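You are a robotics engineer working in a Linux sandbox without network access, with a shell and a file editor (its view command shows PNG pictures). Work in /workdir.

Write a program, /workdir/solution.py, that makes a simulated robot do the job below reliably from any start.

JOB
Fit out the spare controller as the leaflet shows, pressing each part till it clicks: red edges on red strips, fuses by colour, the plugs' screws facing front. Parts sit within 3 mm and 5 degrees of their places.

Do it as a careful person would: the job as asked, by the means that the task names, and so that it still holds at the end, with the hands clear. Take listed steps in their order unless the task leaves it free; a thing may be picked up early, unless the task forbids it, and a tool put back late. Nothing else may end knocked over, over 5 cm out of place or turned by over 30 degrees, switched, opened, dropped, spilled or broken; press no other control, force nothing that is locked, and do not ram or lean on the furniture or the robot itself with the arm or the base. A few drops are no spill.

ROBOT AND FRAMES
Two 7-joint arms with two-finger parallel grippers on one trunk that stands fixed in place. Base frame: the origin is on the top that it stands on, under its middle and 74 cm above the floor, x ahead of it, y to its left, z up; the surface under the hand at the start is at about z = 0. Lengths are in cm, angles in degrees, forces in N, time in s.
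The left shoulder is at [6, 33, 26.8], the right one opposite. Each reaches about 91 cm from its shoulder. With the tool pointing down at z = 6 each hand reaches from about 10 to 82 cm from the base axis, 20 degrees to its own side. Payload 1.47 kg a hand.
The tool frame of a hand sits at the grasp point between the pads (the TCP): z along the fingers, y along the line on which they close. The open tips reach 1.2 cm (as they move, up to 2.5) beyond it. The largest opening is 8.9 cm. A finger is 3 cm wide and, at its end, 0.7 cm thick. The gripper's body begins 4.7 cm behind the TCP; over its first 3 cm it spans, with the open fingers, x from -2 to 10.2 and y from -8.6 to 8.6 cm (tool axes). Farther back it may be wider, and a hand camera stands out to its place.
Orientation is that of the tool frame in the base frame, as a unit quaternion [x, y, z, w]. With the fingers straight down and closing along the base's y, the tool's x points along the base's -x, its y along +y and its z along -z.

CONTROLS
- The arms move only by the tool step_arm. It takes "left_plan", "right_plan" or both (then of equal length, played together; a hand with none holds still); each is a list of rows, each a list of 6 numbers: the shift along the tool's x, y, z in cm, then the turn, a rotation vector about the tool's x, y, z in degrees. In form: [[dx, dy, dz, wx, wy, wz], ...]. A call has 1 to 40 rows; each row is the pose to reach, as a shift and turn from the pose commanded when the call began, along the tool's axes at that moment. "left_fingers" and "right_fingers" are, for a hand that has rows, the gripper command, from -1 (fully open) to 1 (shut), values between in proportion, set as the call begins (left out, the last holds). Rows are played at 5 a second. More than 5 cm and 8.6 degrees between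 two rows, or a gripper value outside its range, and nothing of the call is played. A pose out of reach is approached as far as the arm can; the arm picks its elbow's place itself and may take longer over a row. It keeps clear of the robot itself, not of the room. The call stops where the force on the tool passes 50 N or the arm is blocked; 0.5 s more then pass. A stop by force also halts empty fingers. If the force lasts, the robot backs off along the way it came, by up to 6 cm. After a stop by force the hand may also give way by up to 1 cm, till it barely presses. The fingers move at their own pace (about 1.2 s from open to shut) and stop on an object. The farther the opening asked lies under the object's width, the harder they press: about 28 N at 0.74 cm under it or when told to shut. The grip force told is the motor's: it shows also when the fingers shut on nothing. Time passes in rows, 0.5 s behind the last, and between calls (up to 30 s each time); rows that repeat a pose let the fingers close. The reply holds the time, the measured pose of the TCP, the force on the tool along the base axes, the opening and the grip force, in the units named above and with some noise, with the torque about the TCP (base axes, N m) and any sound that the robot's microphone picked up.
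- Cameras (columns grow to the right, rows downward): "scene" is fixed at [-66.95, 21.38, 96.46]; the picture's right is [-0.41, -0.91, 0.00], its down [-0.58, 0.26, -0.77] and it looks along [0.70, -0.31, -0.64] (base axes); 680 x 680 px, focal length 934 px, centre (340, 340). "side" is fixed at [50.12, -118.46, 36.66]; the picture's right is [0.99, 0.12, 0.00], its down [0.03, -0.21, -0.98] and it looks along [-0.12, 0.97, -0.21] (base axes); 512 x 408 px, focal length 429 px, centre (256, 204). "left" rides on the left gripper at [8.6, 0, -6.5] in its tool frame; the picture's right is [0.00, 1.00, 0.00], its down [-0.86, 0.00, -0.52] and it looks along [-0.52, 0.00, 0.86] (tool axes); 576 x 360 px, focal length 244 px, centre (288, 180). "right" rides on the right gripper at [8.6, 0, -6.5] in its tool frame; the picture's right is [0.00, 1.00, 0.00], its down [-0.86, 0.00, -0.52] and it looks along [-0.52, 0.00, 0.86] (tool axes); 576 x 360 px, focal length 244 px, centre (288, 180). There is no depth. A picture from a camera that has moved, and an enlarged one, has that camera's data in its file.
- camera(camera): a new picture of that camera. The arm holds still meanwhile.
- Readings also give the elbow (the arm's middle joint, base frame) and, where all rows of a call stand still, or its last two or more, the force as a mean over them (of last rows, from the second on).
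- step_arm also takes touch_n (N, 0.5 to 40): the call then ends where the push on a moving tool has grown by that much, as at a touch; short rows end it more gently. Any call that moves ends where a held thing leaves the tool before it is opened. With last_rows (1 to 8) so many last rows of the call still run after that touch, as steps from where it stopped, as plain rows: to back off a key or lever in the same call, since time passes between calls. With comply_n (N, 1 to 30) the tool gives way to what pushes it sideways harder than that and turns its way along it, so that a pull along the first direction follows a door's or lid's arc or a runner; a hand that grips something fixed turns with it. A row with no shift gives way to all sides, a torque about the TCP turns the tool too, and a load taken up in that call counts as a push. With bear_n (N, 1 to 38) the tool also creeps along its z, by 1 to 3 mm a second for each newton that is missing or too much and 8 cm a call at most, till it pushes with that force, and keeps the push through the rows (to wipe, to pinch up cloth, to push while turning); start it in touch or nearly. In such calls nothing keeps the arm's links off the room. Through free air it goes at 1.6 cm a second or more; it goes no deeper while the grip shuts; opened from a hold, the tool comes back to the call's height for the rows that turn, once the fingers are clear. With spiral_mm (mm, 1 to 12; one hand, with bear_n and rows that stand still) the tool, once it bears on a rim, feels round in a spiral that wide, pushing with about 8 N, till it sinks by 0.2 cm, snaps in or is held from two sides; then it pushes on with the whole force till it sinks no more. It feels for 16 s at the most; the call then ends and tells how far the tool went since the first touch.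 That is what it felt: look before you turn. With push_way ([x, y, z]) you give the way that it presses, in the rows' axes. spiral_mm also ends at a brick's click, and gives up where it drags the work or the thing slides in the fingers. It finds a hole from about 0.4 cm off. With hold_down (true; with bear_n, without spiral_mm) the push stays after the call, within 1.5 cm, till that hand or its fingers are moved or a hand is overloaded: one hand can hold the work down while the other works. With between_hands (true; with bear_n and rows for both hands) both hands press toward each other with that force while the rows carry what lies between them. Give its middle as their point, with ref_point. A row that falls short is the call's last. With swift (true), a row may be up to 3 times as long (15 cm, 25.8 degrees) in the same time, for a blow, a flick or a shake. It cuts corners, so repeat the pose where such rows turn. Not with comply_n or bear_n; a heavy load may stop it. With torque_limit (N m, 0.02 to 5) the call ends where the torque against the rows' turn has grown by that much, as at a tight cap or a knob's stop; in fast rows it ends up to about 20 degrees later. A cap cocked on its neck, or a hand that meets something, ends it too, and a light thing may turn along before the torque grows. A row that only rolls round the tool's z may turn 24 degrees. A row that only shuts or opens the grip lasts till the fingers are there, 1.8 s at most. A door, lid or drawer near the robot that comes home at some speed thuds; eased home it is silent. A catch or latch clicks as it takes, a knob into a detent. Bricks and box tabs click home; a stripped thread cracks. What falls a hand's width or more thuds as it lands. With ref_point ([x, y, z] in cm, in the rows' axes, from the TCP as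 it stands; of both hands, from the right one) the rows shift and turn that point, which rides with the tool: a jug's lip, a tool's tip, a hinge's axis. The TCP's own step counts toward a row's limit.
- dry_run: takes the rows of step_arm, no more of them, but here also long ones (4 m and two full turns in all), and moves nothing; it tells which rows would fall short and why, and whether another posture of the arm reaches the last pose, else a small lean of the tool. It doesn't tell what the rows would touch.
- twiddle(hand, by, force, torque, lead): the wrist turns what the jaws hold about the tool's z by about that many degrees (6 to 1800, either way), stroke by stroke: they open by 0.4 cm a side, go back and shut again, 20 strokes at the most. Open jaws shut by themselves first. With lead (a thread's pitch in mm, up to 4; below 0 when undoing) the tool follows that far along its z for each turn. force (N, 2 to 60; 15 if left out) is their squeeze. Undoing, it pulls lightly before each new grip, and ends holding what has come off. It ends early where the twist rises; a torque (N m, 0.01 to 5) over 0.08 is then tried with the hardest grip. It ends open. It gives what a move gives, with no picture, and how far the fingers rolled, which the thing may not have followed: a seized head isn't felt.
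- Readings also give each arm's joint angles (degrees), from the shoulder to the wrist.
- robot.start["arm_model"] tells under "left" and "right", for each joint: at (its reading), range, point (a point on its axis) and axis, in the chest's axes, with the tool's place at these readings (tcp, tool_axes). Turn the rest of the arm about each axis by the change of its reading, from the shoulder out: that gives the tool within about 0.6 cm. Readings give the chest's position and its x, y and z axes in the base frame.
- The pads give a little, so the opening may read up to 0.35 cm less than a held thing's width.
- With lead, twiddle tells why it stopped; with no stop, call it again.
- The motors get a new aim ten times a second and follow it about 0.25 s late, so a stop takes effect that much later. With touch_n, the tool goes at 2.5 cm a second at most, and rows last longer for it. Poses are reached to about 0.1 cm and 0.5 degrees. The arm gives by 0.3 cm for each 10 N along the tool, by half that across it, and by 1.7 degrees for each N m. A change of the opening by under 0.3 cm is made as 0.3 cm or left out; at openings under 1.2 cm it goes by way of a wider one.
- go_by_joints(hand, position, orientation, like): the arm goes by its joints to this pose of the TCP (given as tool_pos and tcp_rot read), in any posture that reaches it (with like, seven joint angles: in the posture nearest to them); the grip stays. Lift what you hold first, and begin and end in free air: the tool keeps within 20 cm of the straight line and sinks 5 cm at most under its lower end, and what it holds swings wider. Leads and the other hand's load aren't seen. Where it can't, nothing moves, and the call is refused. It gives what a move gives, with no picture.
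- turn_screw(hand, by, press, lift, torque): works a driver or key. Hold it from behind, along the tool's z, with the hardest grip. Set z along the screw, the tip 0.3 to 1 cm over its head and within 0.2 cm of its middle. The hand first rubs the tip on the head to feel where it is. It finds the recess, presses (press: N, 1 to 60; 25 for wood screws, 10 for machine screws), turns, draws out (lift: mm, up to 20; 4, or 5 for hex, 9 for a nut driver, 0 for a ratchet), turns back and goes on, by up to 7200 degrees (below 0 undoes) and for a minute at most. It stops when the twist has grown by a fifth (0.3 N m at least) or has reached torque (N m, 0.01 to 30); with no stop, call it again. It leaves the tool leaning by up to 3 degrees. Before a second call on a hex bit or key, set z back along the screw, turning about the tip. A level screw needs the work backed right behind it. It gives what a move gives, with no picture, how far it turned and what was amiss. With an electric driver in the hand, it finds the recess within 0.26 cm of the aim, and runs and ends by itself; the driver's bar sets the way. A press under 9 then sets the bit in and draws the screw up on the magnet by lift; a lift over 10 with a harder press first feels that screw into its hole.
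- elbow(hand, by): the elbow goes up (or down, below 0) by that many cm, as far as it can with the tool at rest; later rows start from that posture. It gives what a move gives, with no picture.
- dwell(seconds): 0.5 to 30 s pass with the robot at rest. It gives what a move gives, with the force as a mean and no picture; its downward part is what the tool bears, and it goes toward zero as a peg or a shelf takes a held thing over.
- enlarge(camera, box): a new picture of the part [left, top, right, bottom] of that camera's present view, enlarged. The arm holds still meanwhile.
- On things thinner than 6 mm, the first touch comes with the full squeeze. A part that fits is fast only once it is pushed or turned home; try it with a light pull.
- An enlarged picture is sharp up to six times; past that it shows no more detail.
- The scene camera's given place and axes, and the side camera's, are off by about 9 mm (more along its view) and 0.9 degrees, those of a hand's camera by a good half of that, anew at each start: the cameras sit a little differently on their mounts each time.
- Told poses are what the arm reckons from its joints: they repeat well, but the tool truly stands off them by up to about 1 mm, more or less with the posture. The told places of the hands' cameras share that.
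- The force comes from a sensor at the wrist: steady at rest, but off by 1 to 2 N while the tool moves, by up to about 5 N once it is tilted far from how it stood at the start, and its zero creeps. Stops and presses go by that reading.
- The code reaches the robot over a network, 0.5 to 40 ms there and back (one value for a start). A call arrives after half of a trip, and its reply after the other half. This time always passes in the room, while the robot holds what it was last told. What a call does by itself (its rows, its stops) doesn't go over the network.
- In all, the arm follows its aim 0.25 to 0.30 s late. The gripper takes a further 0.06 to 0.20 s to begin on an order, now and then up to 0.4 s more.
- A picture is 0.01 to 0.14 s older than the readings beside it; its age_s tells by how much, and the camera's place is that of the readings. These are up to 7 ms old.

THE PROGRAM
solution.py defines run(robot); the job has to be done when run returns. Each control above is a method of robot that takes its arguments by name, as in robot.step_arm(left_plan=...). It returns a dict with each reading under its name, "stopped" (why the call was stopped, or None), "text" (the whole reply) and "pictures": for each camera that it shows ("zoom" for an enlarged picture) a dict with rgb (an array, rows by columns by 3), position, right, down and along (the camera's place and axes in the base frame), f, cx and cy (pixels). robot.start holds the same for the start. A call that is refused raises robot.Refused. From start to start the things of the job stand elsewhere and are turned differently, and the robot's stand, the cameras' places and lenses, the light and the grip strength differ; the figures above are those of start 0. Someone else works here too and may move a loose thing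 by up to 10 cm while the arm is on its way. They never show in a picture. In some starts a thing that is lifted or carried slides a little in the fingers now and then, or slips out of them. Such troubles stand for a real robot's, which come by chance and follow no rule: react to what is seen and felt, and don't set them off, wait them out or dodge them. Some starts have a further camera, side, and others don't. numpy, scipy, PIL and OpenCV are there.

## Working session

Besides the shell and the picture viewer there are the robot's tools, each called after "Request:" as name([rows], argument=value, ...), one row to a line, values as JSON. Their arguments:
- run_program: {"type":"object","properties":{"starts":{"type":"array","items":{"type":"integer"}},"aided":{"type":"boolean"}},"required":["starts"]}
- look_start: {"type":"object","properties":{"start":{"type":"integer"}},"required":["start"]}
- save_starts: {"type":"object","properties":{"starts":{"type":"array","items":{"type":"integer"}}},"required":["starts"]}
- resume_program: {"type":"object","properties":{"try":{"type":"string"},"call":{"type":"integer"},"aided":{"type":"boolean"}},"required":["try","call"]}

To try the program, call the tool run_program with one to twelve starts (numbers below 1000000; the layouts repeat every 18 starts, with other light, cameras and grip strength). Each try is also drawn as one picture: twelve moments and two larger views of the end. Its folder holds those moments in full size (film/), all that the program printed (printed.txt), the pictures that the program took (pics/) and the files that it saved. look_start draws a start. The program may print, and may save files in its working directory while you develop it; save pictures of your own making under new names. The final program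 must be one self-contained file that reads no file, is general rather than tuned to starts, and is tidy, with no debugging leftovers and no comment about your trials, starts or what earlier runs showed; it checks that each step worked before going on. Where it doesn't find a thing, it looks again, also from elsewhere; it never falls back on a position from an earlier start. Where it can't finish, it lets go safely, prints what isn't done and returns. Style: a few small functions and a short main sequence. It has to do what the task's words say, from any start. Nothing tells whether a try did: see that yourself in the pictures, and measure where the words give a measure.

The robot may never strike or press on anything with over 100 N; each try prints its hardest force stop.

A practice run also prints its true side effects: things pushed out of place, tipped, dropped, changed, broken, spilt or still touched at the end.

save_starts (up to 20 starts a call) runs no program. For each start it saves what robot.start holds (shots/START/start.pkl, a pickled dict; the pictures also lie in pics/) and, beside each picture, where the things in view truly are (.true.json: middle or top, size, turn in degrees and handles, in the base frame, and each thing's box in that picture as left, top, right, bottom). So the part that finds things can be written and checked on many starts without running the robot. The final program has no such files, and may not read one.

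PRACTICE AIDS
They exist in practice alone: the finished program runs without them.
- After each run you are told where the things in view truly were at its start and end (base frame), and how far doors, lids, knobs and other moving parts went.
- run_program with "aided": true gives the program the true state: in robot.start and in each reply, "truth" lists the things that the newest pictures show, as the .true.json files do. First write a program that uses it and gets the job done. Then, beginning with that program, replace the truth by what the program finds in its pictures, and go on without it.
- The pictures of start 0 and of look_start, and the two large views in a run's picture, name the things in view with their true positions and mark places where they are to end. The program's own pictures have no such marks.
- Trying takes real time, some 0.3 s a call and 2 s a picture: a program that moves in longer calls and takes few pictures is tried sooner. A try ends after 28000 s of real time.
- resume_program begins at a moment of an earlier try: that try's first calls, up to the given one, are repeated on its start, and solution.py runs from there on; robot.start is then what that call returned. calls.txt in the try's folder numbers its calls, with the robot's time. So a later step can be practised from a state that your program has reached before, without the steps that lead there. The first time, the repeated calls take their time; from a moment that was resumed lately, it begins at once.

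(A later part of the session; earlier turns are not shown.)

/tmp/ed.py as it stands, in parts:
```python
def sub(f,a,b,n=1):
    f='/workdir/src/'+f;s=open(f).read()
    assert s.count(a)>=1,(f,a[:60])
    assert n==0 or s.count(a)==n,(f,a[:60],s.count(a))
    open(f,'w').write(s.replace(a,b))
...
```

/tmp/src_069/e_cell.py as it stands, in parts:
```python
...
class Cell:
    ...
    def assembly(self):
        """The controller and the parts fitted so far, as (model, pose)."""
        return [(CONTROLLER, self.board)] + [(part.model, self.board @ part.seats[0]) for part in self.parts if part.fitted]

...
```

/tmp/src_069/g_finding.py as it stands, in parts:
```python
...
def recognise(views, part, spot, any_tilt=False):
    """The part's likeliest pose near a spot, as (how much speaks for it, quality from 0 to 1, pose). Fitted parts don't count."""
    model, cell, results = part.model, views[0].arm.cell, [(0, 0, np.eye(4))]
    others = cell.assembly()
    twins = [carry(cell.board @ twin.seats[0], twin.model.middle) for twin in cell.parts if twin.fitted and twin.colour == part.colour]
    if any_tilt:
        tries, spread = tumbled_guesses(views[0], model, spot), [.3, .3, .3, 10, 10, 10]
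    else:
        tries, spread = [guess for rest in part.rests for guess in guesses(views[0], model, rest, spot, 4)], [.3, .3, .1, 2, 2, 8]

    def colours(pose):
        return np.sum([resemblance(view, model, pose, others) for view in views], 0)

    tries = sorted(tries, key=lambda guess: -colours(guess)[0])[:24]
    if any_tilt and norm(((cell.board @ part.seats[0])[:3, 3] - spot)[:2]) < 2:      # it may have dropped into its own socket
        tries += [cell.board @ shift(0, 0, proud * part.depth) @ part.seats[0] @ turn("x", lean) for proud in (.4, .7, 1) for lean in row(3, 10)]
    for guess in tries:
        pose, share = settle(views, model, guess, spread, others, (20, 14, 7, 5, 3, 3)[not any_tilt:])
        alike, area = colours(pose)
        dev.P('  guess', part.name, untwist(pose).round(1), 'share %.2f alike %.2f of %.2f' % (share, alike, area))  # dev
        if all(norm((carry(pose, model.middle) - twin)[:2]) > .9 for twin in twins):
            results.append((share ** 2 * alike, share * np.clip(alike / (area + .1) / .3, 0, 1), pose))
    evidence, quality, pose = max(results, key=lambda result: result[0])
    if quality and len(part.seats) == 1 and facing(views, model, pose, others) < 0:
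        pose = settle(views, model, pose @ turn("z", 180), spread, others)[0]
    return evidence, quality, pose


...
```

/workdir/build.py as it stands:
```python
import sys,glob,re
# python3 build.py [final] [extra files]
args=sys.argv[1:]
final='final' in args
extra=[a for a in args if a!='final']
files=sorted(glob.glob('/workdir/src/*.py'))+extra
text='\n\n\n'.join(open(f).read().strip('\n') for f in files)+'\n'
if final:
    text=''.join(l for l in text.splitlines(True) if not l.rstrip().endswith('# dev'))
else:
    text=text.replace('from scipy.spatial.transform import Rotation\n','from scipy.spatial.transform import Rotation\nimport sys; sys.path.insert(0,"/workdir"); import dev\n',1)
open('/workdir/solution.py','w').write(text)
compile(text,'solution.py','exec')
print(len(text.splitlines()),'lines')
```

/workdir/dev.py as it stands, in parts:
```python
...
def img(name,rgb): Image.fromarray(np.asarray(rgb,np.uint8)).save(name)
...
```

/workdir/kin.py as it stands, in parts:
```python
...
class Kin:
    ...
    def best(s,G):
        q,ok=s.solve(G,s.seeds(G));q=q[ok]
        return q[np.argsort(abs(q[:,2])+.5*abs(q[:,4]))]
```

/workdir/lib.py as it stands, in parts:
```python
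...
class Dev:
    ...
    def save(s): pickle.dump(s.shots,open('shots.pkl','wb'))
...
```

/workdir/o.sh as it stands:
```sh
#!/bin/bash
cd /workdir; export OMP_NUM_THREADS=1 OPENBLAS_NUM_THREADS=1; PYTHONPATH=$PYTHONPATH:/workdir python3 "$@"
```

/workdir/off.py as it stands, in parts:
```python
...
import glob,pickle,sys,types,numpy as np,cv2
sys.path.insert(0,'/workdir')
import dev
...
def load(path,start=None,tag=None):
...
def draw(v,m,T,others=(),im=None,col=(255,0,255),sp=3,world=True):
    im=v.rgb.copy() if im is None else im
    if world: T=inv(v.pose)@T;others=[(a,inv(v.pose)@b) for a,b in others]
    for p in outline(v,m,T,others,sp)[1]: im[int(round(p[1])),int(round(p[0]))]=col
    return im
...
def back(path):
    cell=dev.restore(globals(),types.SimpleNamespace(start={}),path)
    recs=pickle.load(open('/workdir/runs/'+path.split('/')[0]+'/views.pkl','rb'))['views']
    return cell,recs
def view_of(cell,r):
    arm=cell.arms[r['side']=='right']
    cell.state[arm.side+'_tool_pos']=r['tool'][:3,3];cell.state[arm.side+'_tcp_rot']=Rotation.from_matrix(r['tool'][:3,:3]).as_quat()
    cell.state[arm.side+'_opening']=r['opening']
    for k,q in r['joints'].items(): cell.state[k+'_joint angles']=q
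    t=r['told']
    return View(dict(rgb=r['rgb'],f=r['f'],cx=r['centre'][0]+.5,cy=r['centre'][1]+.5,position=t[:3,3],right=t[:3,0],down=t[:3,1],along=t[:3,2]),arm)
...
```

```bash
cd /workdir && python3 - <<'E'
import sys;sys.path.insert(0,'/workdir')
from ed import *
sub('g_finding.py','''    others = cell.assembly()
    twins =''','''    others, enough = cell.assembly(), .22 if part.colour == "black" else .3     # black faces take on the bench's hue
    twins =''')
sub('g_finding.py','alike / (area + .1) / .3, 0, 1)','alike / (area + .1) / enough, 0, 1)')
E
cat > t16.py <<'E'
from off import *
from multiprocessing import Pool
dev.P=lambda *a:None
def job(run):
    ck=sorted(glob.glob(f'runs/{run}/ck??.pkl'))[-1][5:-4]
    cell,recs=back(ck); out=[]
    names={p.name:p for p in cell.parts}
    log=[l for l in open(f'runs/{run}/dbg.txt') if l.startswith('inspect')]
    low=[np.array(re.search(r'\[(.*?)\]',l).group(1).split(),float) for l in log if re.search(r'(fan|processor board) quality 0\.[1-6]',l)]
    groups=[]
    for r in recs:
        if r['tag']=='part':
            if r['second']==0: groups.append([r])
            else: groups[-1].append(r)
    for gr in groups:
        part=names[gr[0]['part']]
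        if part.colour!='black' or not any(norm(gr[0]['spot']-s)<.2 for s in low): continue
        for p,f in zip(cell.parts,gr[0]['fitted']): p.fitted=f
        V=[view_of(cell,r) for r in gr]
        rivals={o.area:o for o in reversed(cell.parts) if o.colour==part.colour and not o.fitted}
        (e,q,pose),best=max(((recognise(V,r,gr[0]['spot']),r) for r in rivals.values()),key=lambda p:p[0][0])
        out.append('%s %-9s at %s new %.2f %s %.1f'%(run,part.name[:9],gr[0]['spot'][:2].round(),q,best.name[:9],e))
        if .3<q<.6: dev.img('v/fp_%s_%d.png'%(run,len(out)),np.hstack([draw(v,best.model,pose) for v in V]))
    return out
import re
if __name__=='__main__':
    with Pool(2) as p:
        for o in p.imap(job,['058_start57','059_start69','045_start47','064_start80','065_start89','066_start100']): print('\n'.join(o),flush=True)
E
timeout 500 ./o.sh t16.py; ls v/fp_*
```

```text
multiprocessing.pool.RemoteTraceback: 
"""
Traceback (most recent call last):
  File "/workdir/t16.py", line 6, in job
    cell,recs=back(ck); out=[]
              ~~~~^^^^
  File "/workdir/off.py", line 35, in back
    recs=pickle.load(open('/workdir/runs/'+path.split('/')[0]+'/views.pkl','rb'))['views']
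                     ~~~~^^^^^^^^^^^^^^^^^^^^^^^^^^^^^^^^^^^^^^^^^^^^^^^^^^^^^^^
FileNotFoundError: [Errno 2] No such file or directory: '/workdir/runs/058_start57/views.pkl'
"""

The above exception was the direct cause of the following exception:

Traceback (most recent call last):
  File "/workdir/t16.py", line 28, in <module>
    for o in p.imap(job,['058_start57','059_start69','045_start47','064_start80','065_start89','066_start100']): print('\n'.join(o),flush=True)
             ~~~~~~^^^^^^^^^^^^^^^^^^^^^^^^^^^^^^^^^^^^^^^^^^^^^^^^^^^^^^^^^^^^^^^^^^^^^^^^^^^^^^^^^^^^^^^^^^^^
FileNotFoundError: [Errno 2] No such file or directory: '/workdir/runs/058_start57/views.pkl'
ls: cannot access 'v/fp_*': No such file or directory
```

```bash
cd /workdir && ls runs/0[456]*/views.pkl | tr '\n' ' '; df -h /workdir | tail -1; grep -B9 -A3 "inspect right \[ 27.2 -20.3" runs/058_start57/dbg.txt | cut -c1-140; grep -E "TROUBLE|=====" runs/058_start57/dbg.txt | tail -22 | cut -c1-120
sed -i "s/\['058_start57','059_start69','045_start47','064_start80','065_start89','066_start100'\]/[r.split('\/')[1] for r in sorted(glob.glob('runs\/0[56]*\/views.pkl')) if glob.glob(r[:-9]+'ck13.pkl')]/" t16.py; timeout 500 ./o.sh t16.py | grep .; ls v/fp_*
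```

```text
runs/055_start48/views.pkl runs/056_start48/views.pkl runs/057_start50/views.pkl runs/061_start67/views.pkl runs/062_start67/views.pkl runs/063_start70/views.pkl runs/063_start71/views.pkl runs/063_start72/views.pkl runs/063_start73/views.pkl runs/063_start74/views.pkl runs/063_start75/views.pkl runs/063_start76/views.pkl runs/063_start77/views.pkl runs/064_start78/views.pkl runs/064_start79/views.pkl runs/064_start80/views.pkl runs/064_start81/views.pkl runs/064_start82/views.pkl runs/064_start83/views.pkl runs/064_start84/views.pkl runs/064_start85/views.pkl runs/065_start86/views.pkl runs/065_start87/views.pkl runs/065_start88/views.pkl runs/065_start89/views.pkl runs/065_start90/views.pkl runs/065_start91/views.pkl runs/065_start92/views.pkl runs/065_start93/views.pkl runs/066_start100/views.pkl runs/066_start87/views.pkl runs/066_start94/views.pkl runs/066_start95/views.pkl runs/066_start96/views.pkl runs/066_start97/views.pkl runs/066_start98/views.pkl runs/066_start99/views.pkl /dev/vda        252G   13G   69G  16% /
  guess fan [ 28.6 -23.   -0.   -0.2  -0.  -45.1] share 0.54 alike 2.65 of 23.21
  guess processor board [ 28.2 -23.7   0.    0.2  -0.3 -44.9] share 0.18 alike 1.19 of 3.86
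  guess processor board [  28.8  -22.9    0.    -0.1    0.1 -137.1] share 0.08 alike 0.98 of 3.56
  guess processor board [ 28.7 -22.7   0.   -0.   -0.1  58.3] share 0.16 alike 0.52 of 4.16
  guess processor board [ 28.2 -23.6   0.    0.1   0.  137.9] share 0.06 alike 0.50 of 4.25
  guess processor board [ 28.4 -23.5   1.3 169.1 -61.6  -0. ] share 0.00 alike -0.01 of 0.22
  guess processor board [ 28.2 -23.5   1.3  62.4 168.7  -0.1] share 0.23 alike 0.01 of 0.30
  guess processor board [ 28.8 -22.6   1.3 -86.7 157.7   0. ] share 0.08 alike -0.00 of 0.30
  guess processor board [  28.8  -22.8    1.3 -168.6  -63.    -0. ] share 0.05 alike -0.03 of 0.29
inspect right [ 27.2 -20.3   1. ] fan quality 0.28 t=7233 False
  guess fan bridge [ 34.9 -23.2  -0.    0.4  -1.4  -0.8] share 0.23 alike 3.47 of 101.22
  guess fan bridge [ 34.9 -23.3  -0.   -2.3  -0.4 179.1] share 0.24 alike 3.78 of 101.69
  guess fan bridge [ 36.2 -21.6   2.4 -42.1 -99.8  98.7] share 0.24 alike 1.97 of 57.36
===== stepper driver 1 t=128.9 cpu 62
TROUBLE stepper driver 1 no hand can get at the stepper driver 1 t=3943
TROUBLE stepper driver 1 no hand can get at the stepper driver 1 t=5159
TROUBLE stepper driver 1 no hand can get at the stepper driver 1 t=6787
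TROUBLE stepper driver 1 no hand can get at the stepper driver 1 t=7284
TROUBLE stepper driver 1 no hand can get at the stepper driver 1 t=8484
TROUBLE stepper driver 1 no hand can get at the stepper driver 1 t=8906
TROUBLE stepper driver 1 no hand can get at the stepper driver 1 t=11644
TROUBLE stepper driver 1 no hand can get at the stepper driver 1 t=12932
TROUBLE stepper driver 1 no hand can get at the stepper driver 1 t=13334
TROUBLE stepper driver 1 no hand can get at the stepper driver 1 t=14515
064_start80 processor at [ 15. -24.] new 0.78 fan 8.7
064_start80 fan       at [ 15. -24.] new 0.69 fan 4.9
065_start89 processor at [ 32. -23.] new 0.20 fan 0.4
065_start89 processor at [ 74. -43.] new 0.12 fan 0.3
066_start100 processor at [ 35. -13.] new 0.15 processor 0.1
066_start87 processor at [11.  7.] new 0.02 fan 0.0
066_start87 fan       at [11.  7.] new 0.19 processor 0.0
066_start97 processor at [ 19. -12.] new 0.14 fan 0.1ls: cannot access 'v/fp_*': No such file or directory
```

```bash
cd /workdir && python3 build.py final && rm -rf /tmp/src_070 && cp -r src /tmp/src_070 && cp solution.py /tmp/final_070.py && diff /tmp/final_069.py solution.py; md5sum solution.py
```

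```text
1753 lines
594c594,595
<         shades = (.55, .75, 1, 1.25) if name == "white" else (.3, .42, .55, .75, 1, 1.25)
---
>         darkest = dict(white=.55, black=0).get(name, .3)
>         shades = [shade for shade in (.06, .18, .3, .42, .55, .75, 1, 1.25) if shade >= darkest]
1081c1082
<     others = cell.assembly()
---
>     others, enough = cell.assembly(), .22 if part.colour == "black" else .3     # black faces take on the bench's hue
1098c1099
<             results.append((share ** 2 * alike, share * np.clip(alike / (area + .1) / .3, 0, 1), pose))
---
>             results.append((share ** 2 * alike, share * np.clip(alike / (area + .1) / enough, 0, 1), pose))
4ecbf62261c29d67a2cc55b51aea8b8f  solution.py
```

Request:
run_program(starts=[103,107,108,109,110,111])

```text
start 103: the program ran to its end; ended at 2110 s after 1155 calls; force stops 0; side effects: none; picture: runs/070_start103/film.png
truly, at the start (base frame, cm): stepper driver middle [46.6, -3.0, 0.7], turned -169.0 degrees; stepper driver middle [13.4, -14.2, 0.7], turned 20.0 degrees; stepper driver middle [32.3, 5.8, 0.7], turned 102.0 degrees; stepper driver middle [36.6, 15.9, 0.7], turned -102.0 degrees; stepper driver middle [38.8, 0.6, 0.7], turned -127.0 degrees; processor board middle [42.0, 22.3, 0.7], turned 110.0 degrees; relay middle [26.2, -1.9, 0.9], turned -104.0 degrees; red fuse middle [24.4, -54.9, 0.2], turned -56.0 degrees; yellow fuse middle [32.6, -42.8, 1.4], turned -86.0 degrees; small terminal plug middle [23.1, -32.3, 1.1], turned -116.0 degrees; medium terminal plug middle [20.3, -27.1, 1.1], turned -102.0 degrees; large terminal plug middle [43.0, -23.9, 1.1], turned -72.0 degrees; fan bridge middle [42.4, -38.5, 2.2], turned -101.0 degrees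; fan middle [38.2, -56.8, 0.8], turned 176.0 degrees; spacer middle [23.8, -69.5, 0.5], turned -90.0 degrees; spacer middle [28.8, -68.9, 0.5], turned -90.0 degrees
truly, at the end (base frame, cm): stepper driver middle [29.3, -10.2, 2.6], turned -90.0 degrees; stepper driver middle [29.3, -7.4, 2.6], turned -90.0 degrees; stepper driver middle [29.3, -15.8, 2.6], turned -90.0 degrees; stepper driver middle [29.3, -18.6, 2.6], turned -90.0 degrees; stepper driver middle [29.3, -13.0, 2.6], turned -90.0 degrees; processor board middle [24.5, -7.6, 2.2], turned -90.0 degrees; relay middle [24.5, -13.8, 3.0], turned 90.0 degrees; red fuse middle [24.5, -17.6, 2.4], turned 90.0 degrees; yellow fuse middle [24.5, -20.4, 2.4], turned -90.0 degrees; small terminal plug middle [33.5, -7.4, 2.4], turned -90.0 degrees; medium terminal plug middle [33.5, -12.2, 2.4], turned -90.0 degrees; large terminal plug middle [33.5, -18.0, 2.4], turned -90.0 degrees; fan bridge middle [29.3, -13.0, 3.4], turned -90.0 degrees; fan middle [29.3, -13.0, 5.8], turned 1.0 degrees; whale rib middle [19.5, 46.7, 5.1], turned 0.0 degrees; fuse holder middle [32.7, -44.8, 0.6], turned -86.0 degrees
stepper driver 4: the stepper driver 4 slipped out of the fingers
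relay: the relay slipped out of the fingers
fan: the fan slipped out of the fingers

start 107: the program ran to its end; ended at 2048 s after 1159 calls; force stops 0; side effects: none; picture: runs/070_start107/film.png
truly, at the start (base frame, cm): stepper driver middle [40.3, -7.3, 0.7], turned 60.0 degrees; stepper driver middle [20.4, -10.4, 0.7], turned 116.0 degrees; stepper driver middle [29.7, 10.9, 0.7], turned -167.0 degrees; stepper driver middle [46.5, 12.3, 0.7], turned 94.0 degrees; stepper driver middle [37.0, 1.5, 0.7], turned -95.0 degrees; processor board middle [13.2, -1.9, 0.7], turned 81.0 degrees; relay middle [38.5, 12.5, 0.9], turned -11.0 degrees; red fuse middle [40.7, -51.7, 0.2], turned 88.0 degrees; yellow fuse middle [21.5, -37.3, 0.2], turned -168.0 degrees; small terminal plug middle [24.1, -29.9, 1.1], turned -94.0 degrees; medium terminal plug middle [33.6, -29.3, 1.1], turned -88.0 degrees; large terminal plug middle [43.2, -30.0, 1.1], turned -107.0 degrees; fan bridge middle [25.1, -56.7, 2.2], turned 4.0 degrees; fan middle [38.1, -43.9, 0.8], turned -121.0 degrees; controller leaflet middle [59.8, -15.2, 13.3], turned -90.0 degrees; fuse holder middle [30.5, -44.5, 0.6], turned -90.0 degrees
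truly, at the end (base frame, cm): stepper driver middle [29.3, -13.0, 2.6], turned -90.0 degrees; stepper driver middle [29.3, -10.2, 2.6], turned -90.0 degrees; stepper driver middle [29.3, -15.8, 2.6], turned -90.0 degrees; stepper driver middle [29.3, -18.6, 2.6], turned -90.0 degrees; stepper driver middle [29.3, -7.4, 2.6], turned -90.0 degrees; processor board middle [24.5, -7.6, 2.1], turned -90.0 degrees; relay middle [24.5, -13.8, 3.0], turned 90.0 degrees; red fuse middle [24.5, -17.6, 2.4], turned 90.0 degrees; yellow fuse middle [24.5, -20.4, 2.4], turned 90.0 degrees; small terminal plug middle [33.5, -7.4, 2.4], turned -90.0 degrees; medium terminal plug middle [33.5, -12.2, 2.4], turned -91.0 degrees; large terminal plug middle [33.5, -18.0, 2.4], turned -90.0 degrees; fan bridge middle [29.3, -13.0, 3.4], turned 90.0 degrees; fan middle [29.3, -13.0, 5.8], turned -90.0 degrees; whale rib middle [19.5, 46.7, 5.1], turned 0.0 degrees; fuse holder middle [30.5, -44.5, 0.6], turned -90.0 degrees
processor board: the processor board is caught
processor board: the processor board is caught

start 108: the program ran to its end; ended at 2038 s after 1167 calls; force stops 0; side effects: none; picture: runs/070_start108/film.png
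truly, at the start (base frame, cm): stepper driver middle [27.2, -33.1, 0.7], turned 84.0 degrees; stepper driver middle [43.8, -23.6, 0.7], turned 151.0 degrees; stepper driver middle [22.8, -1.5, 0.7], turned 107.0 degrees; stepper driver middle [20.5, -27.1, 0.7], turned -97.0 degrees; stepper driver middle [20.3, 20.1, 0.7], turned 130.0 degrees; processor board middle [37.1, -7.0, 0.7], turned 48.0 degrees; relay middle [10.3, 2.7, 0.9], turned 160.0 degrees; red fuse middle [53.1, -37.1, 1.4], turned -74.0 degrees; yellow fuse middle [52.0, -33.2, 1.4], turned -74.0 degrees; small terminal plug middle [44.6, -29.8, 0.7], turned 1.0 degrees; medium terminal plug middle [43.1, -13.9, 1.1], turned -44.0 degrees; large terminal plug middle [47.9, -26.6, 1.1], turned -54.0 degrees; fan bridge middle [72.6, -30.2, 2.2], turned -107.0 degrees; fan middle [41.0, -37.4, 0.8], turned -138.0 degrees; controller leaflet middle [56.4, -1.9, 13.3], turned -54.0 degrees; fuse holder middle [52.5, -35.1, 0.6], turned -74.0 degrees
truly, at the end (base frame, cm): stepper driver middle [27.9, -14.8, 2.6], turned -45.0 degrees; stepper driver middle [25.9, -12.8, 2.6], turned -45.0 degrees; stepper driver middle [31.9, -18.7, 2.6], turned -45.0 degrees; stepper driver middle [29.9, -16.7, 2.6], turned -44.0 degrees; stepper driver middle [33.9, -20.7, 2.6], turned -46.0 degrees; processor board middle [22.7, -16.3, 2.1], turned -45.0 degrees; relay middle [27.1, -20.7, 3.1], turned -45.0 degrees; red fuse middle [29.8, -23.4, 2.4], turned 135.0 degrees; yellow fuse middle [31.8, -25.4, 2.4], turned -45.0 degrees; small terminal plug middle [28.9, -9.8, 2.4], turned -46.0 degrees; medium terminal plug middle [32.3, -13.2, 2.4], turned -45.0 degrees; large terminal plug middle [36.4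, -17.3, 2.4], turned -45.0 degrees; fan bridge middle [29.9, -16.7, 3.4], turned -45.0 degrees; fan middle [29.9, -16.7, 5.8], turned -134.0 degrees
processor board: the processor board slipped out of the fingers
red fuse: the red fuse slipped out of the fingers
fan bridge: the fan bridge is no longer where it was

start 109: the program ran to its end; ended at 1648 s after 976 calls; force stops 0; side effects: none; picture: runs/070_start109/film.png
truly, at the start (base frame, cm): stepper driver middle [46.1, -13.1, 0.7], turned -71.0 degrees; stepper driver middle [45.3, 15.1, 0.7], turned -48.0 degrees; stepper driver middle [36.6, 12.2, 0.7], turned -99.0 degrees; stepper driver middle [17.3, -12.1, 0.7], turned -55.0 degrees; stepper driver middle [35.2, 7.0, 0.7], turned -11.0 degrees; processor board middle [24.3, 9.2, 0.7], turned -134.0 degrees; relay middle [39.7, -16.8, 0.9], turned -10.0 degrees; red fuse middle [38.5, -57.3, 0.2], turned 4.0 degrees; yellow fuse middle [25.5, -38.9, 0.2], turned -42.0 degrees; small terminal plug middle [33.0, -33.5, 0.7], turned -148.0 degrees; medium terminal plug middle [27.9, -26.4, 0.7], turned 28.0 degrees; large terminal plug middle [23.2, -29.0, 1.1], turned -90.0 degrees; fan bridge middle [40.2, -31.3, 2.2], turned -85.0 degrees; fan middle [22.1, -48.5, 0.8], turned 104.0 degrees; controller leaflet middle [60.8, -8.0, 13.3], turned -95.0 degrees; fuse holder middle [30.5, -44.5, 0.6], turned -90.0 degrees
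truly, at the end (base frame, cm): stepper driver middle [29.3, -7.4, 2.6], turned -90.0 degrees; stepper driver middle [29.3, -18.6, 2.6], turned -90.0 degrees; stepper driver middle [29.3, -15.8, 2.6], turned -90.0 degrees; stepper driver middle [29.3, -10.2, 2.6], turned -90.0 degrees; stepper driver middle [29.3, -13.0, 2.7], turned -90.0 degrees; processor board middle [24.5, -7.5, 2.1], turned -89.0 degrees; relay middle [24.5, -13.8, 3.0], turned 90.0 degrees; red fuse middle [24.5, -17.6, 2.4], turned -90.0 degrees; yellow fuse middle [24.5, -20.4, 2.4], turned 90.0 degrees; small terminal plug middle [33.5, -7.4, 2.4], turned -91.0 degrees; medium terminal plug middle [33.5, -12.2, 2.4], turned -90.0 degrees; large terminal plug middle [33.5, -18.0, 2.4], turned -90.0 degrees; fan bridge middle [29.3, -13.0, 3.4], turned -90.0 degrees; fan middle [29.3, -13.0, 5.8], turned -180.0 degrees; whale rib middle [19.5, 46.7, 5.1], turned 0.0 degrees; fuse holder middle [30.5, -44.5, 0.6], turned -90.0 degrees

start 110: the program ran to its end; ended at 1869 s after 1111 calls; force stops 0; side effects: none; picture: runs/070_start110/film.png
truly, at the start (base frame, cm): stepper driver middle [28.8, -2.8, 0.7], turned 42.0 degrees; stepper driver middle [25.4, 26.1, 0.7], turned 37.0 degrees; stepper driver middle [31.3, 1.9, 0.7], turned -27.0 degrees; stepper driver middle [1.8, -19.0, 0.7], turned -169.0 degrees; stepper driver middle [21.7, -21.1, 0.8], turned 16.0 degrees; processor board middle [43.1, -14.9, 0.7], turned -86.0 degrees; relay middle [17.6, -0.8, 0.9], turned -29.0 degrees; red fuse middle [52.3, -44.4, 0.2], turned 108.0 degrees; yellow fuse middle [56.0, -29.9, 1.4], turned -41.0 degrees; small terminal plug middle [48.1, -23.5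, 1.1], turned -66.0 degrees; medium terminal plug middle [37.2, -23.2, 0.7], turned -110.0 degrees; large terminal plug middle [32.9, -27.7, 1.1], turned -43.0 degrees; fan bridge middle [67.1, -16.7, 2.2], turned 118.0 degrees; fan middle [29.0, -42.8, 0.8], turned -40.0 degrees; controller leaflet middle [46.3, 8.1, 13.3], turned -43.0 degrees; fuse holder middle [57.5, -31.3, 0.6], turned -41.0 degrees
truly, at the end (base frame, cm): stepper driver middle [26.4, -13.2, 2.6], turned -45.0 degrees; stepper driver middle [28.4, -15.2, 2.6], turned -44.0 degrees; stepper driver middle [24.4, -11.2, 2.6], turned -45.0 degrees; stepper driver middle [30.3, -17.2, 2.6], turned -45.0 degrees; stepper driver middle [22.4, -9.3, 2.7], turned -45.0 degrees; processor board middle [19.1, -12.8, 2.1], turned -46.0 degrees; relay middle [23.5, -17.2, 3.0], turned -45.0 degrees; red fuse middle [26.2, -19.9, 2.4], turned 136.0 degrees; yellow fuse middle [28.2, -21.8, 2.4], turned -45.0 degrees; small terminal plug middle [25.4, -6.3, 2.4], turned -45.0 degrees; medium terminal plug middle [28.8, -9.7, 2.4], turned -45.0 degrees; large terminal plug middle [32.9, -13.8, 2.4], turned -44.0 degrees; fan bridge middle [26.4, -13.2, 3.4], turned 135.0 degrees; fan middle [26.4, -13.2, 5.8], turned -45.0 degrees; controller leaflet middle [46.3, 8.1, 13.3], turned -43.0 degrees
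stepper driver 3: the stepper driver 3 is no longer where it was
red fuse: the other hand missed the red fuse

start 111: the program ran to its end; ended at 2128 s after 1212 calls; force stops 1, the hardest at 50 N; side effects: none; picture: runs/070_start111/film.png
truly, at the start (base frame, cm): stepper driver middle [25.8, -26.0, 0.7], turned 83.0 degrees; stepper driver middle [18.6, -2.3, 0.7], turned 110.0 degrees; stepper driver middle [29.5, -12.6, 0.7], turned -62.0 degrees; stepper driver middle [50.9, -29.9, 0.7], turned 169.0 degrees; stepper driver middle [46.9, -19.7, 0.7], turned -154.0 degrees; processor board middle [36.8, -8.0, 0.7], turned -94.0 degrees; relay middle [26.6, -4.2, 0.9], turned -134.0 degrees; red fuse middle [57.1, -55.7, 1.4], turned -18.0 degrees; yellow fuse middle [52.0, -44.0, 0.2], turned -88.0 degrees; small terminal plug middle [43.0, -44.9, 1.1], turned -22.0 degrees; medium terminal plug middle [33.0, -38.4, 0.7], turned -144.0 degrees; large terminal plug middle [50.6, -15.8, 0.7], turned -73.0 degrees; fan bridge middle [76.0, -28.4, 2.2], turned -54.0 degrees; fan middle [57.7, -37.3, 0.8], turned 128.0 degrees; fuse holder middle [55.2, -55.1, 0.6], turned -18.0 degrees; controller leaflet middle [55.2, 2.0, 13.3], turned -50.0 degrees
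truly, at the end (base frame, cm): stepper driver middle [37.0, -23.8, 2.6], turned -45.0 degrees; stepper driver middle [41.0, -27.8, 2.6], turned -45.0 degrees; stepper driver middle [35.0, -21.9, 2.6], turned -46.0 degrees; stepper driver middle [39.0, -25.8, 2.6], turned -44.0 degrees; stepper driver middle [33.0, -19.9, 2.6], turned -44.0 degrees; processor board middle [29.8, -23.4, 2.2], turned -45.0 degrees; relay middle [34.1, -27.8, 3.0], turned -45.0 degrees; red fuse middle [36.9, -30.4, 2.4], turned -45.0 degrees; yellow fuse middle [38.8, -32.4, 2.4], turned -45.0 degrees; small terminal plug middle [36.0, -16.9, 2.4], turned -45.0 degrees; medium terminal plug middle [39.4, -20.3, 2.4], turned -45.0 degrees; large terminal plug middle [43.5, -24.4, 2.4], turned -45.0 degrees; fan bridge middle [37.0, -23.8, 3.4], turned -45.0 degrees; fan middle [37.0, -23.8, 5.8], turned -135.0 degrees
relay: the relay slipped out of the fingers
yellow fuse: the yellow fuse is no longer where it was
yellow fuse: the yellow fuse slipped out of the fingers
yellow fuse: the fingers missed the yellow fuse
fan: the fan isn't where it should be in the fingers
```

```bash
cd /workdir && md5sum solution.py && ls runs/070_start111/film && grep -n -i -E "stop|force" runs/070_start111/calls.txt | head; python3 - <<'E'
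import json,glob,numpy as np
fs=sorted(glob.glob('runs/070_start111/pics/*.json'),key=lambda f:int(f.split('/')[-1].split('_')[0]))
for f in fs[-32:]:
    d=json.load(open(f))
    p=np.array(d['position']);a=np.array(d['along']);r=np.array(d['right']);dn=np.array(d['down'])
    ray=a+r*(288-d['cx'])/d['f']+dn*(180-d['cy'])/d['f']
    g=p+ray*(1-p[2])/ray[2]
    print(f.split('/')[-1],'f %.0f'%d['f'],'at',g[:2].round(0),'from',p.round(0))
E
```

```text
4ecbf62261c29d67a2cc55b51aea8b8f  solution.py
00_0s.png
01_55s.png
02_116s.png
03_184s.png
04_302s.png
05_488s.png
06_769s.png
07_947s.png
08_1173s.png
09_1448s.png
10_1786s.png
11_2128s.png
1144_zoom.json f 244 at [ 76. -29.] from [ 79. -29.  26.]
1145_zoom.json f 303 at [ 77. -29.] from [ 79. -29.  26.]
1147_zoom.json f 307 at [ 77. -29.] from [ 77. -45.  20.]
1151_zoom.json f 244 at [ 76. -28.] from [ 81. -36.  17.]
1164_zoom.json f 244 at [ 36. -23.] from [ 43. -30.  18.]
1170_zoom.json f 244 at [ 37. -24.] from [ 43. -30.  14.]
1171_zoom.json f 485 at [ 37. -27.] from [41. -2. 18.]
1173_zoom.json f 244 at [ 37. -24.] from [ 43. -30.  15.]
1174_zoom.json f 485 at [ 37. -27.] from [41. -2. 18.]
1185_zoom.json f 289 at [ 37. -23.] from [ 43. -30.  18.]
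1186_zoom.json f 485 at [ 37. -27.] from [41. -2. 18.]
1191_zoom.json f 404 at [ 37. -25.] from [ 38. -27.  28.]
1194_zoom.json f 359 at [ 58. -37.] from [ 59. -39.  26.]
1195_zoom.json f 840 at [ 58. -37.] from [ 59. -39.  26.]
1197_zoom.json f 840 at [ 58. -38.] from [ 58. -53.  20.]
1201_zoom.json f 529 at [ 58. -37.] from [ 63. -44.  14.]
1209_zoom.json f 455 at [ 31. -16.] from [ 43. -30.  20.]
1215_zoom.json f 487 at [ 34. -20.] from [ 43. -30.  16.]
1216_zoom.json f 1139 at [ 42. -29.] from [21. -8. 22.]
1222_right.json f 244 at [21.  5.] from [25. 14. 17.]
1230_zoom.json f 404 at [ 37. -24.] from [ 38. -27.  28.]
1233_zoom.json f 359 at [21.  6.] from [22.  4. 26.]
1234_zoom.json f 840 at [22.  6.] from [22.  4. 26.]
1236_zoom.json f 840 at [22.  6.] from [29. -7. 20.]
1240_zoom.json f 527 at [22.  6.] from [28.  2. 14.]
1253_zoom.json f 454 at [ 31. -16.] from [ 43. -30.  20.]
1259_zoom.json f 484 at [ 34. -20.] from [ 43. -30.  16.]
1260_zoom.json f 1131 at [ 42. -29.] from [21. -8. 22.]
1262_zoom.json f 472 at [ 34. -20.] from [ 43. -30.  15.]
1263_zoom.json f 1131 at [ 42. -29.] from [21. -8. 22.]
1273_zoom.json f 607 at [ 35. -21.] from [ 43. -30.  19.]
1274_zoom.json f 1139 at [ 42. -29.] from [21. -8. 22.]
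```

View /workdir/runs/070_start111/film.png

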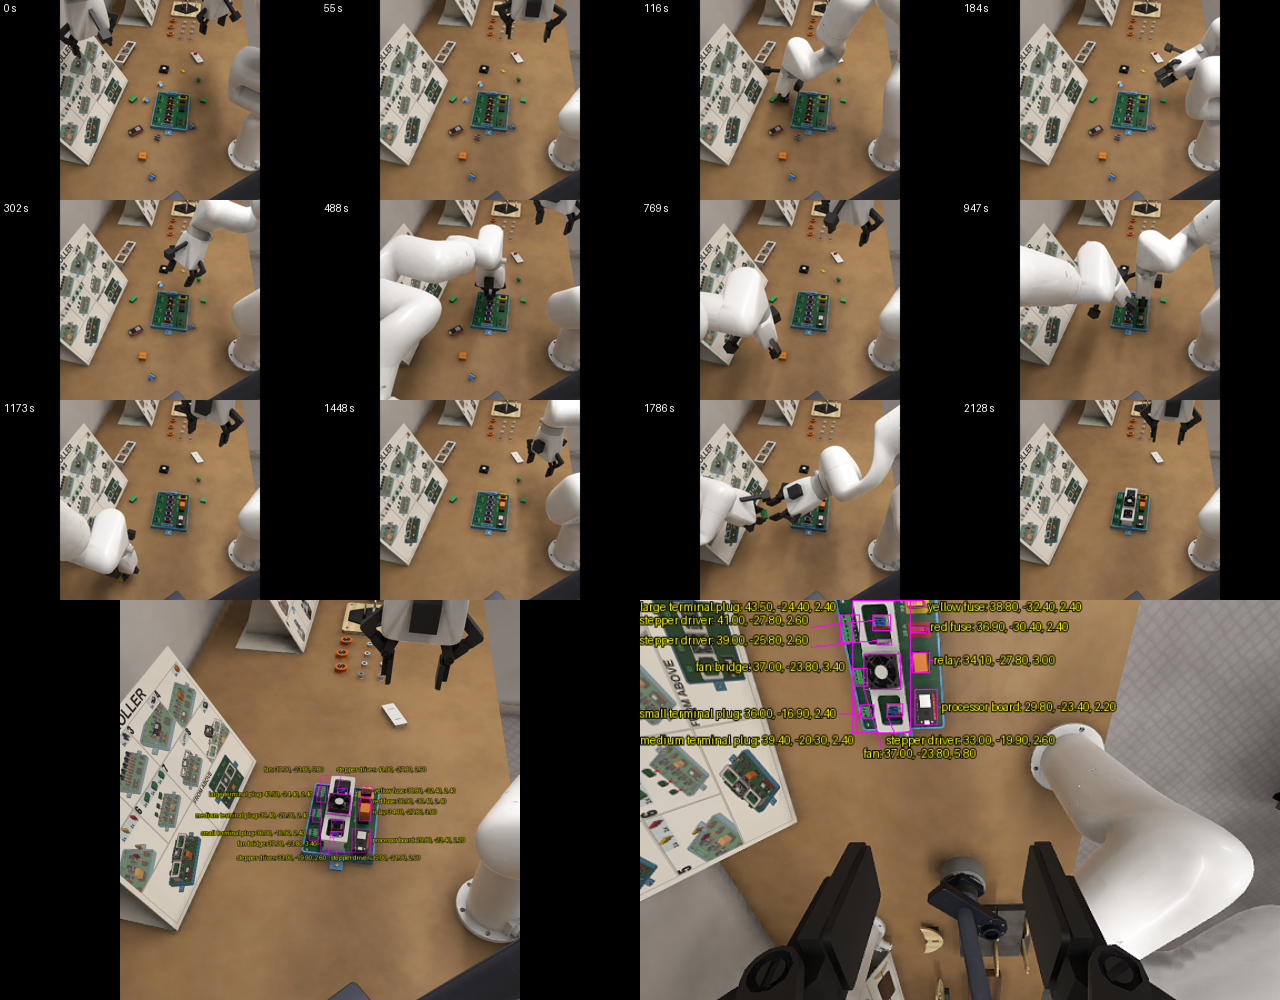

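```bash
cd /workdir && python3 - <<'E'
from PIL import Image
ns=[1209,1215,1216,1253,1259,1260]
im=Image.new('RGB',(576*3,720))
for k,n in enumerate(ns):
    im.paste(Image.open(f'runs/070_start111/pics/{n}_zoom.png').resize((576,360)),(576*(k%3),360*(k//3)))
im.save('v/fan111.png')
E
awk '{printf "%s:%s:%s ", $1,$2,substr($4,1,3)}' <(tail -85 runs/070_start111/calls.txt)
```

```text
1127:1999.8:enl 1128:1999.8:enl 1129:2001.8:go_ 1130:2001.8:enl 1131:2010.2:ste 1132:2011.5:go_ 1133:2013.2:ste 1134:2013.3:enl 1135:2015.0:ste 1136:2015.9:ste 1137:2017.7:ste 1138:2019.6:ste 1139:2020.4:ste 1140:2022.1:ste 1141:2023.9:go_ 1142:2023.9:enl 1143:2026.0:ste 1144:2026.7:ste 1145:2029.1:go_ 1146:2031.3:go_ 1147:2032.3:ste 1148:2032.3:enl 1149:2032.3:enl 1150:2035.7:ste 1151:2037.4:ste 1152:2039.8:go_ 1153:2041.8:go_ 1154:2043.6:go_ 1155:2043.7:cam 1156:2046.5:ste 1157:2048.8:ste 1158:2050.0:ste 1159:2051.8:ste 1160:2053.1:ste 1161:2055.9:go_ 1162:2056.7:go_ 1163:2056.7:enl 1164:2057.6:ste 1165:2059.7:go_ 1166:2059.8:enl 1167:2059.8:enl 1168:2061.8:go_ 1169:2061.8:enl 1170:2069.7:ste 1171:2070.9:go_ 1172:2072.7:ste 1173:2072.7:enl 1174:2074.4:ste 1175:2075.4:ste 1176:2076.3:ste 1177:2077.3:ste 1178:2078.3:ste 1179:2079.2:ste 1180:2081.2:ste 1181:2083.1:ste 1182:2083.9:ste 1183:2085.7:ste 1184:2088.2:go_ 1185:2088.2:enl 1186:2091.1:ste 1187:2091.9:ste 1188:2094.3:go_ 1189:2096.5:go_ 1190:2097.4:ste 1191:2097.5:enl 1192:2097.5:enl 1193:2101.0:ste 1194:2101.0:enl 1195:2101.1:enl 1196:2104.5:ste 1197:2105.4:ste 1198:2107.4:ste 1199:2109.4:ste 1200:2111.3:ste 1201:2113.3:ste 1202:2115.3:ste 1203:2116.5:ste 1204:2118.0:ste 1205:2118.1:enl 1206:2118.1:enl 1207:2121.4:ste 1208:2122.3:ste 1209:2124.4:go_ 1210:2126.5:go_ 1211:2128.3:go_ 
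```

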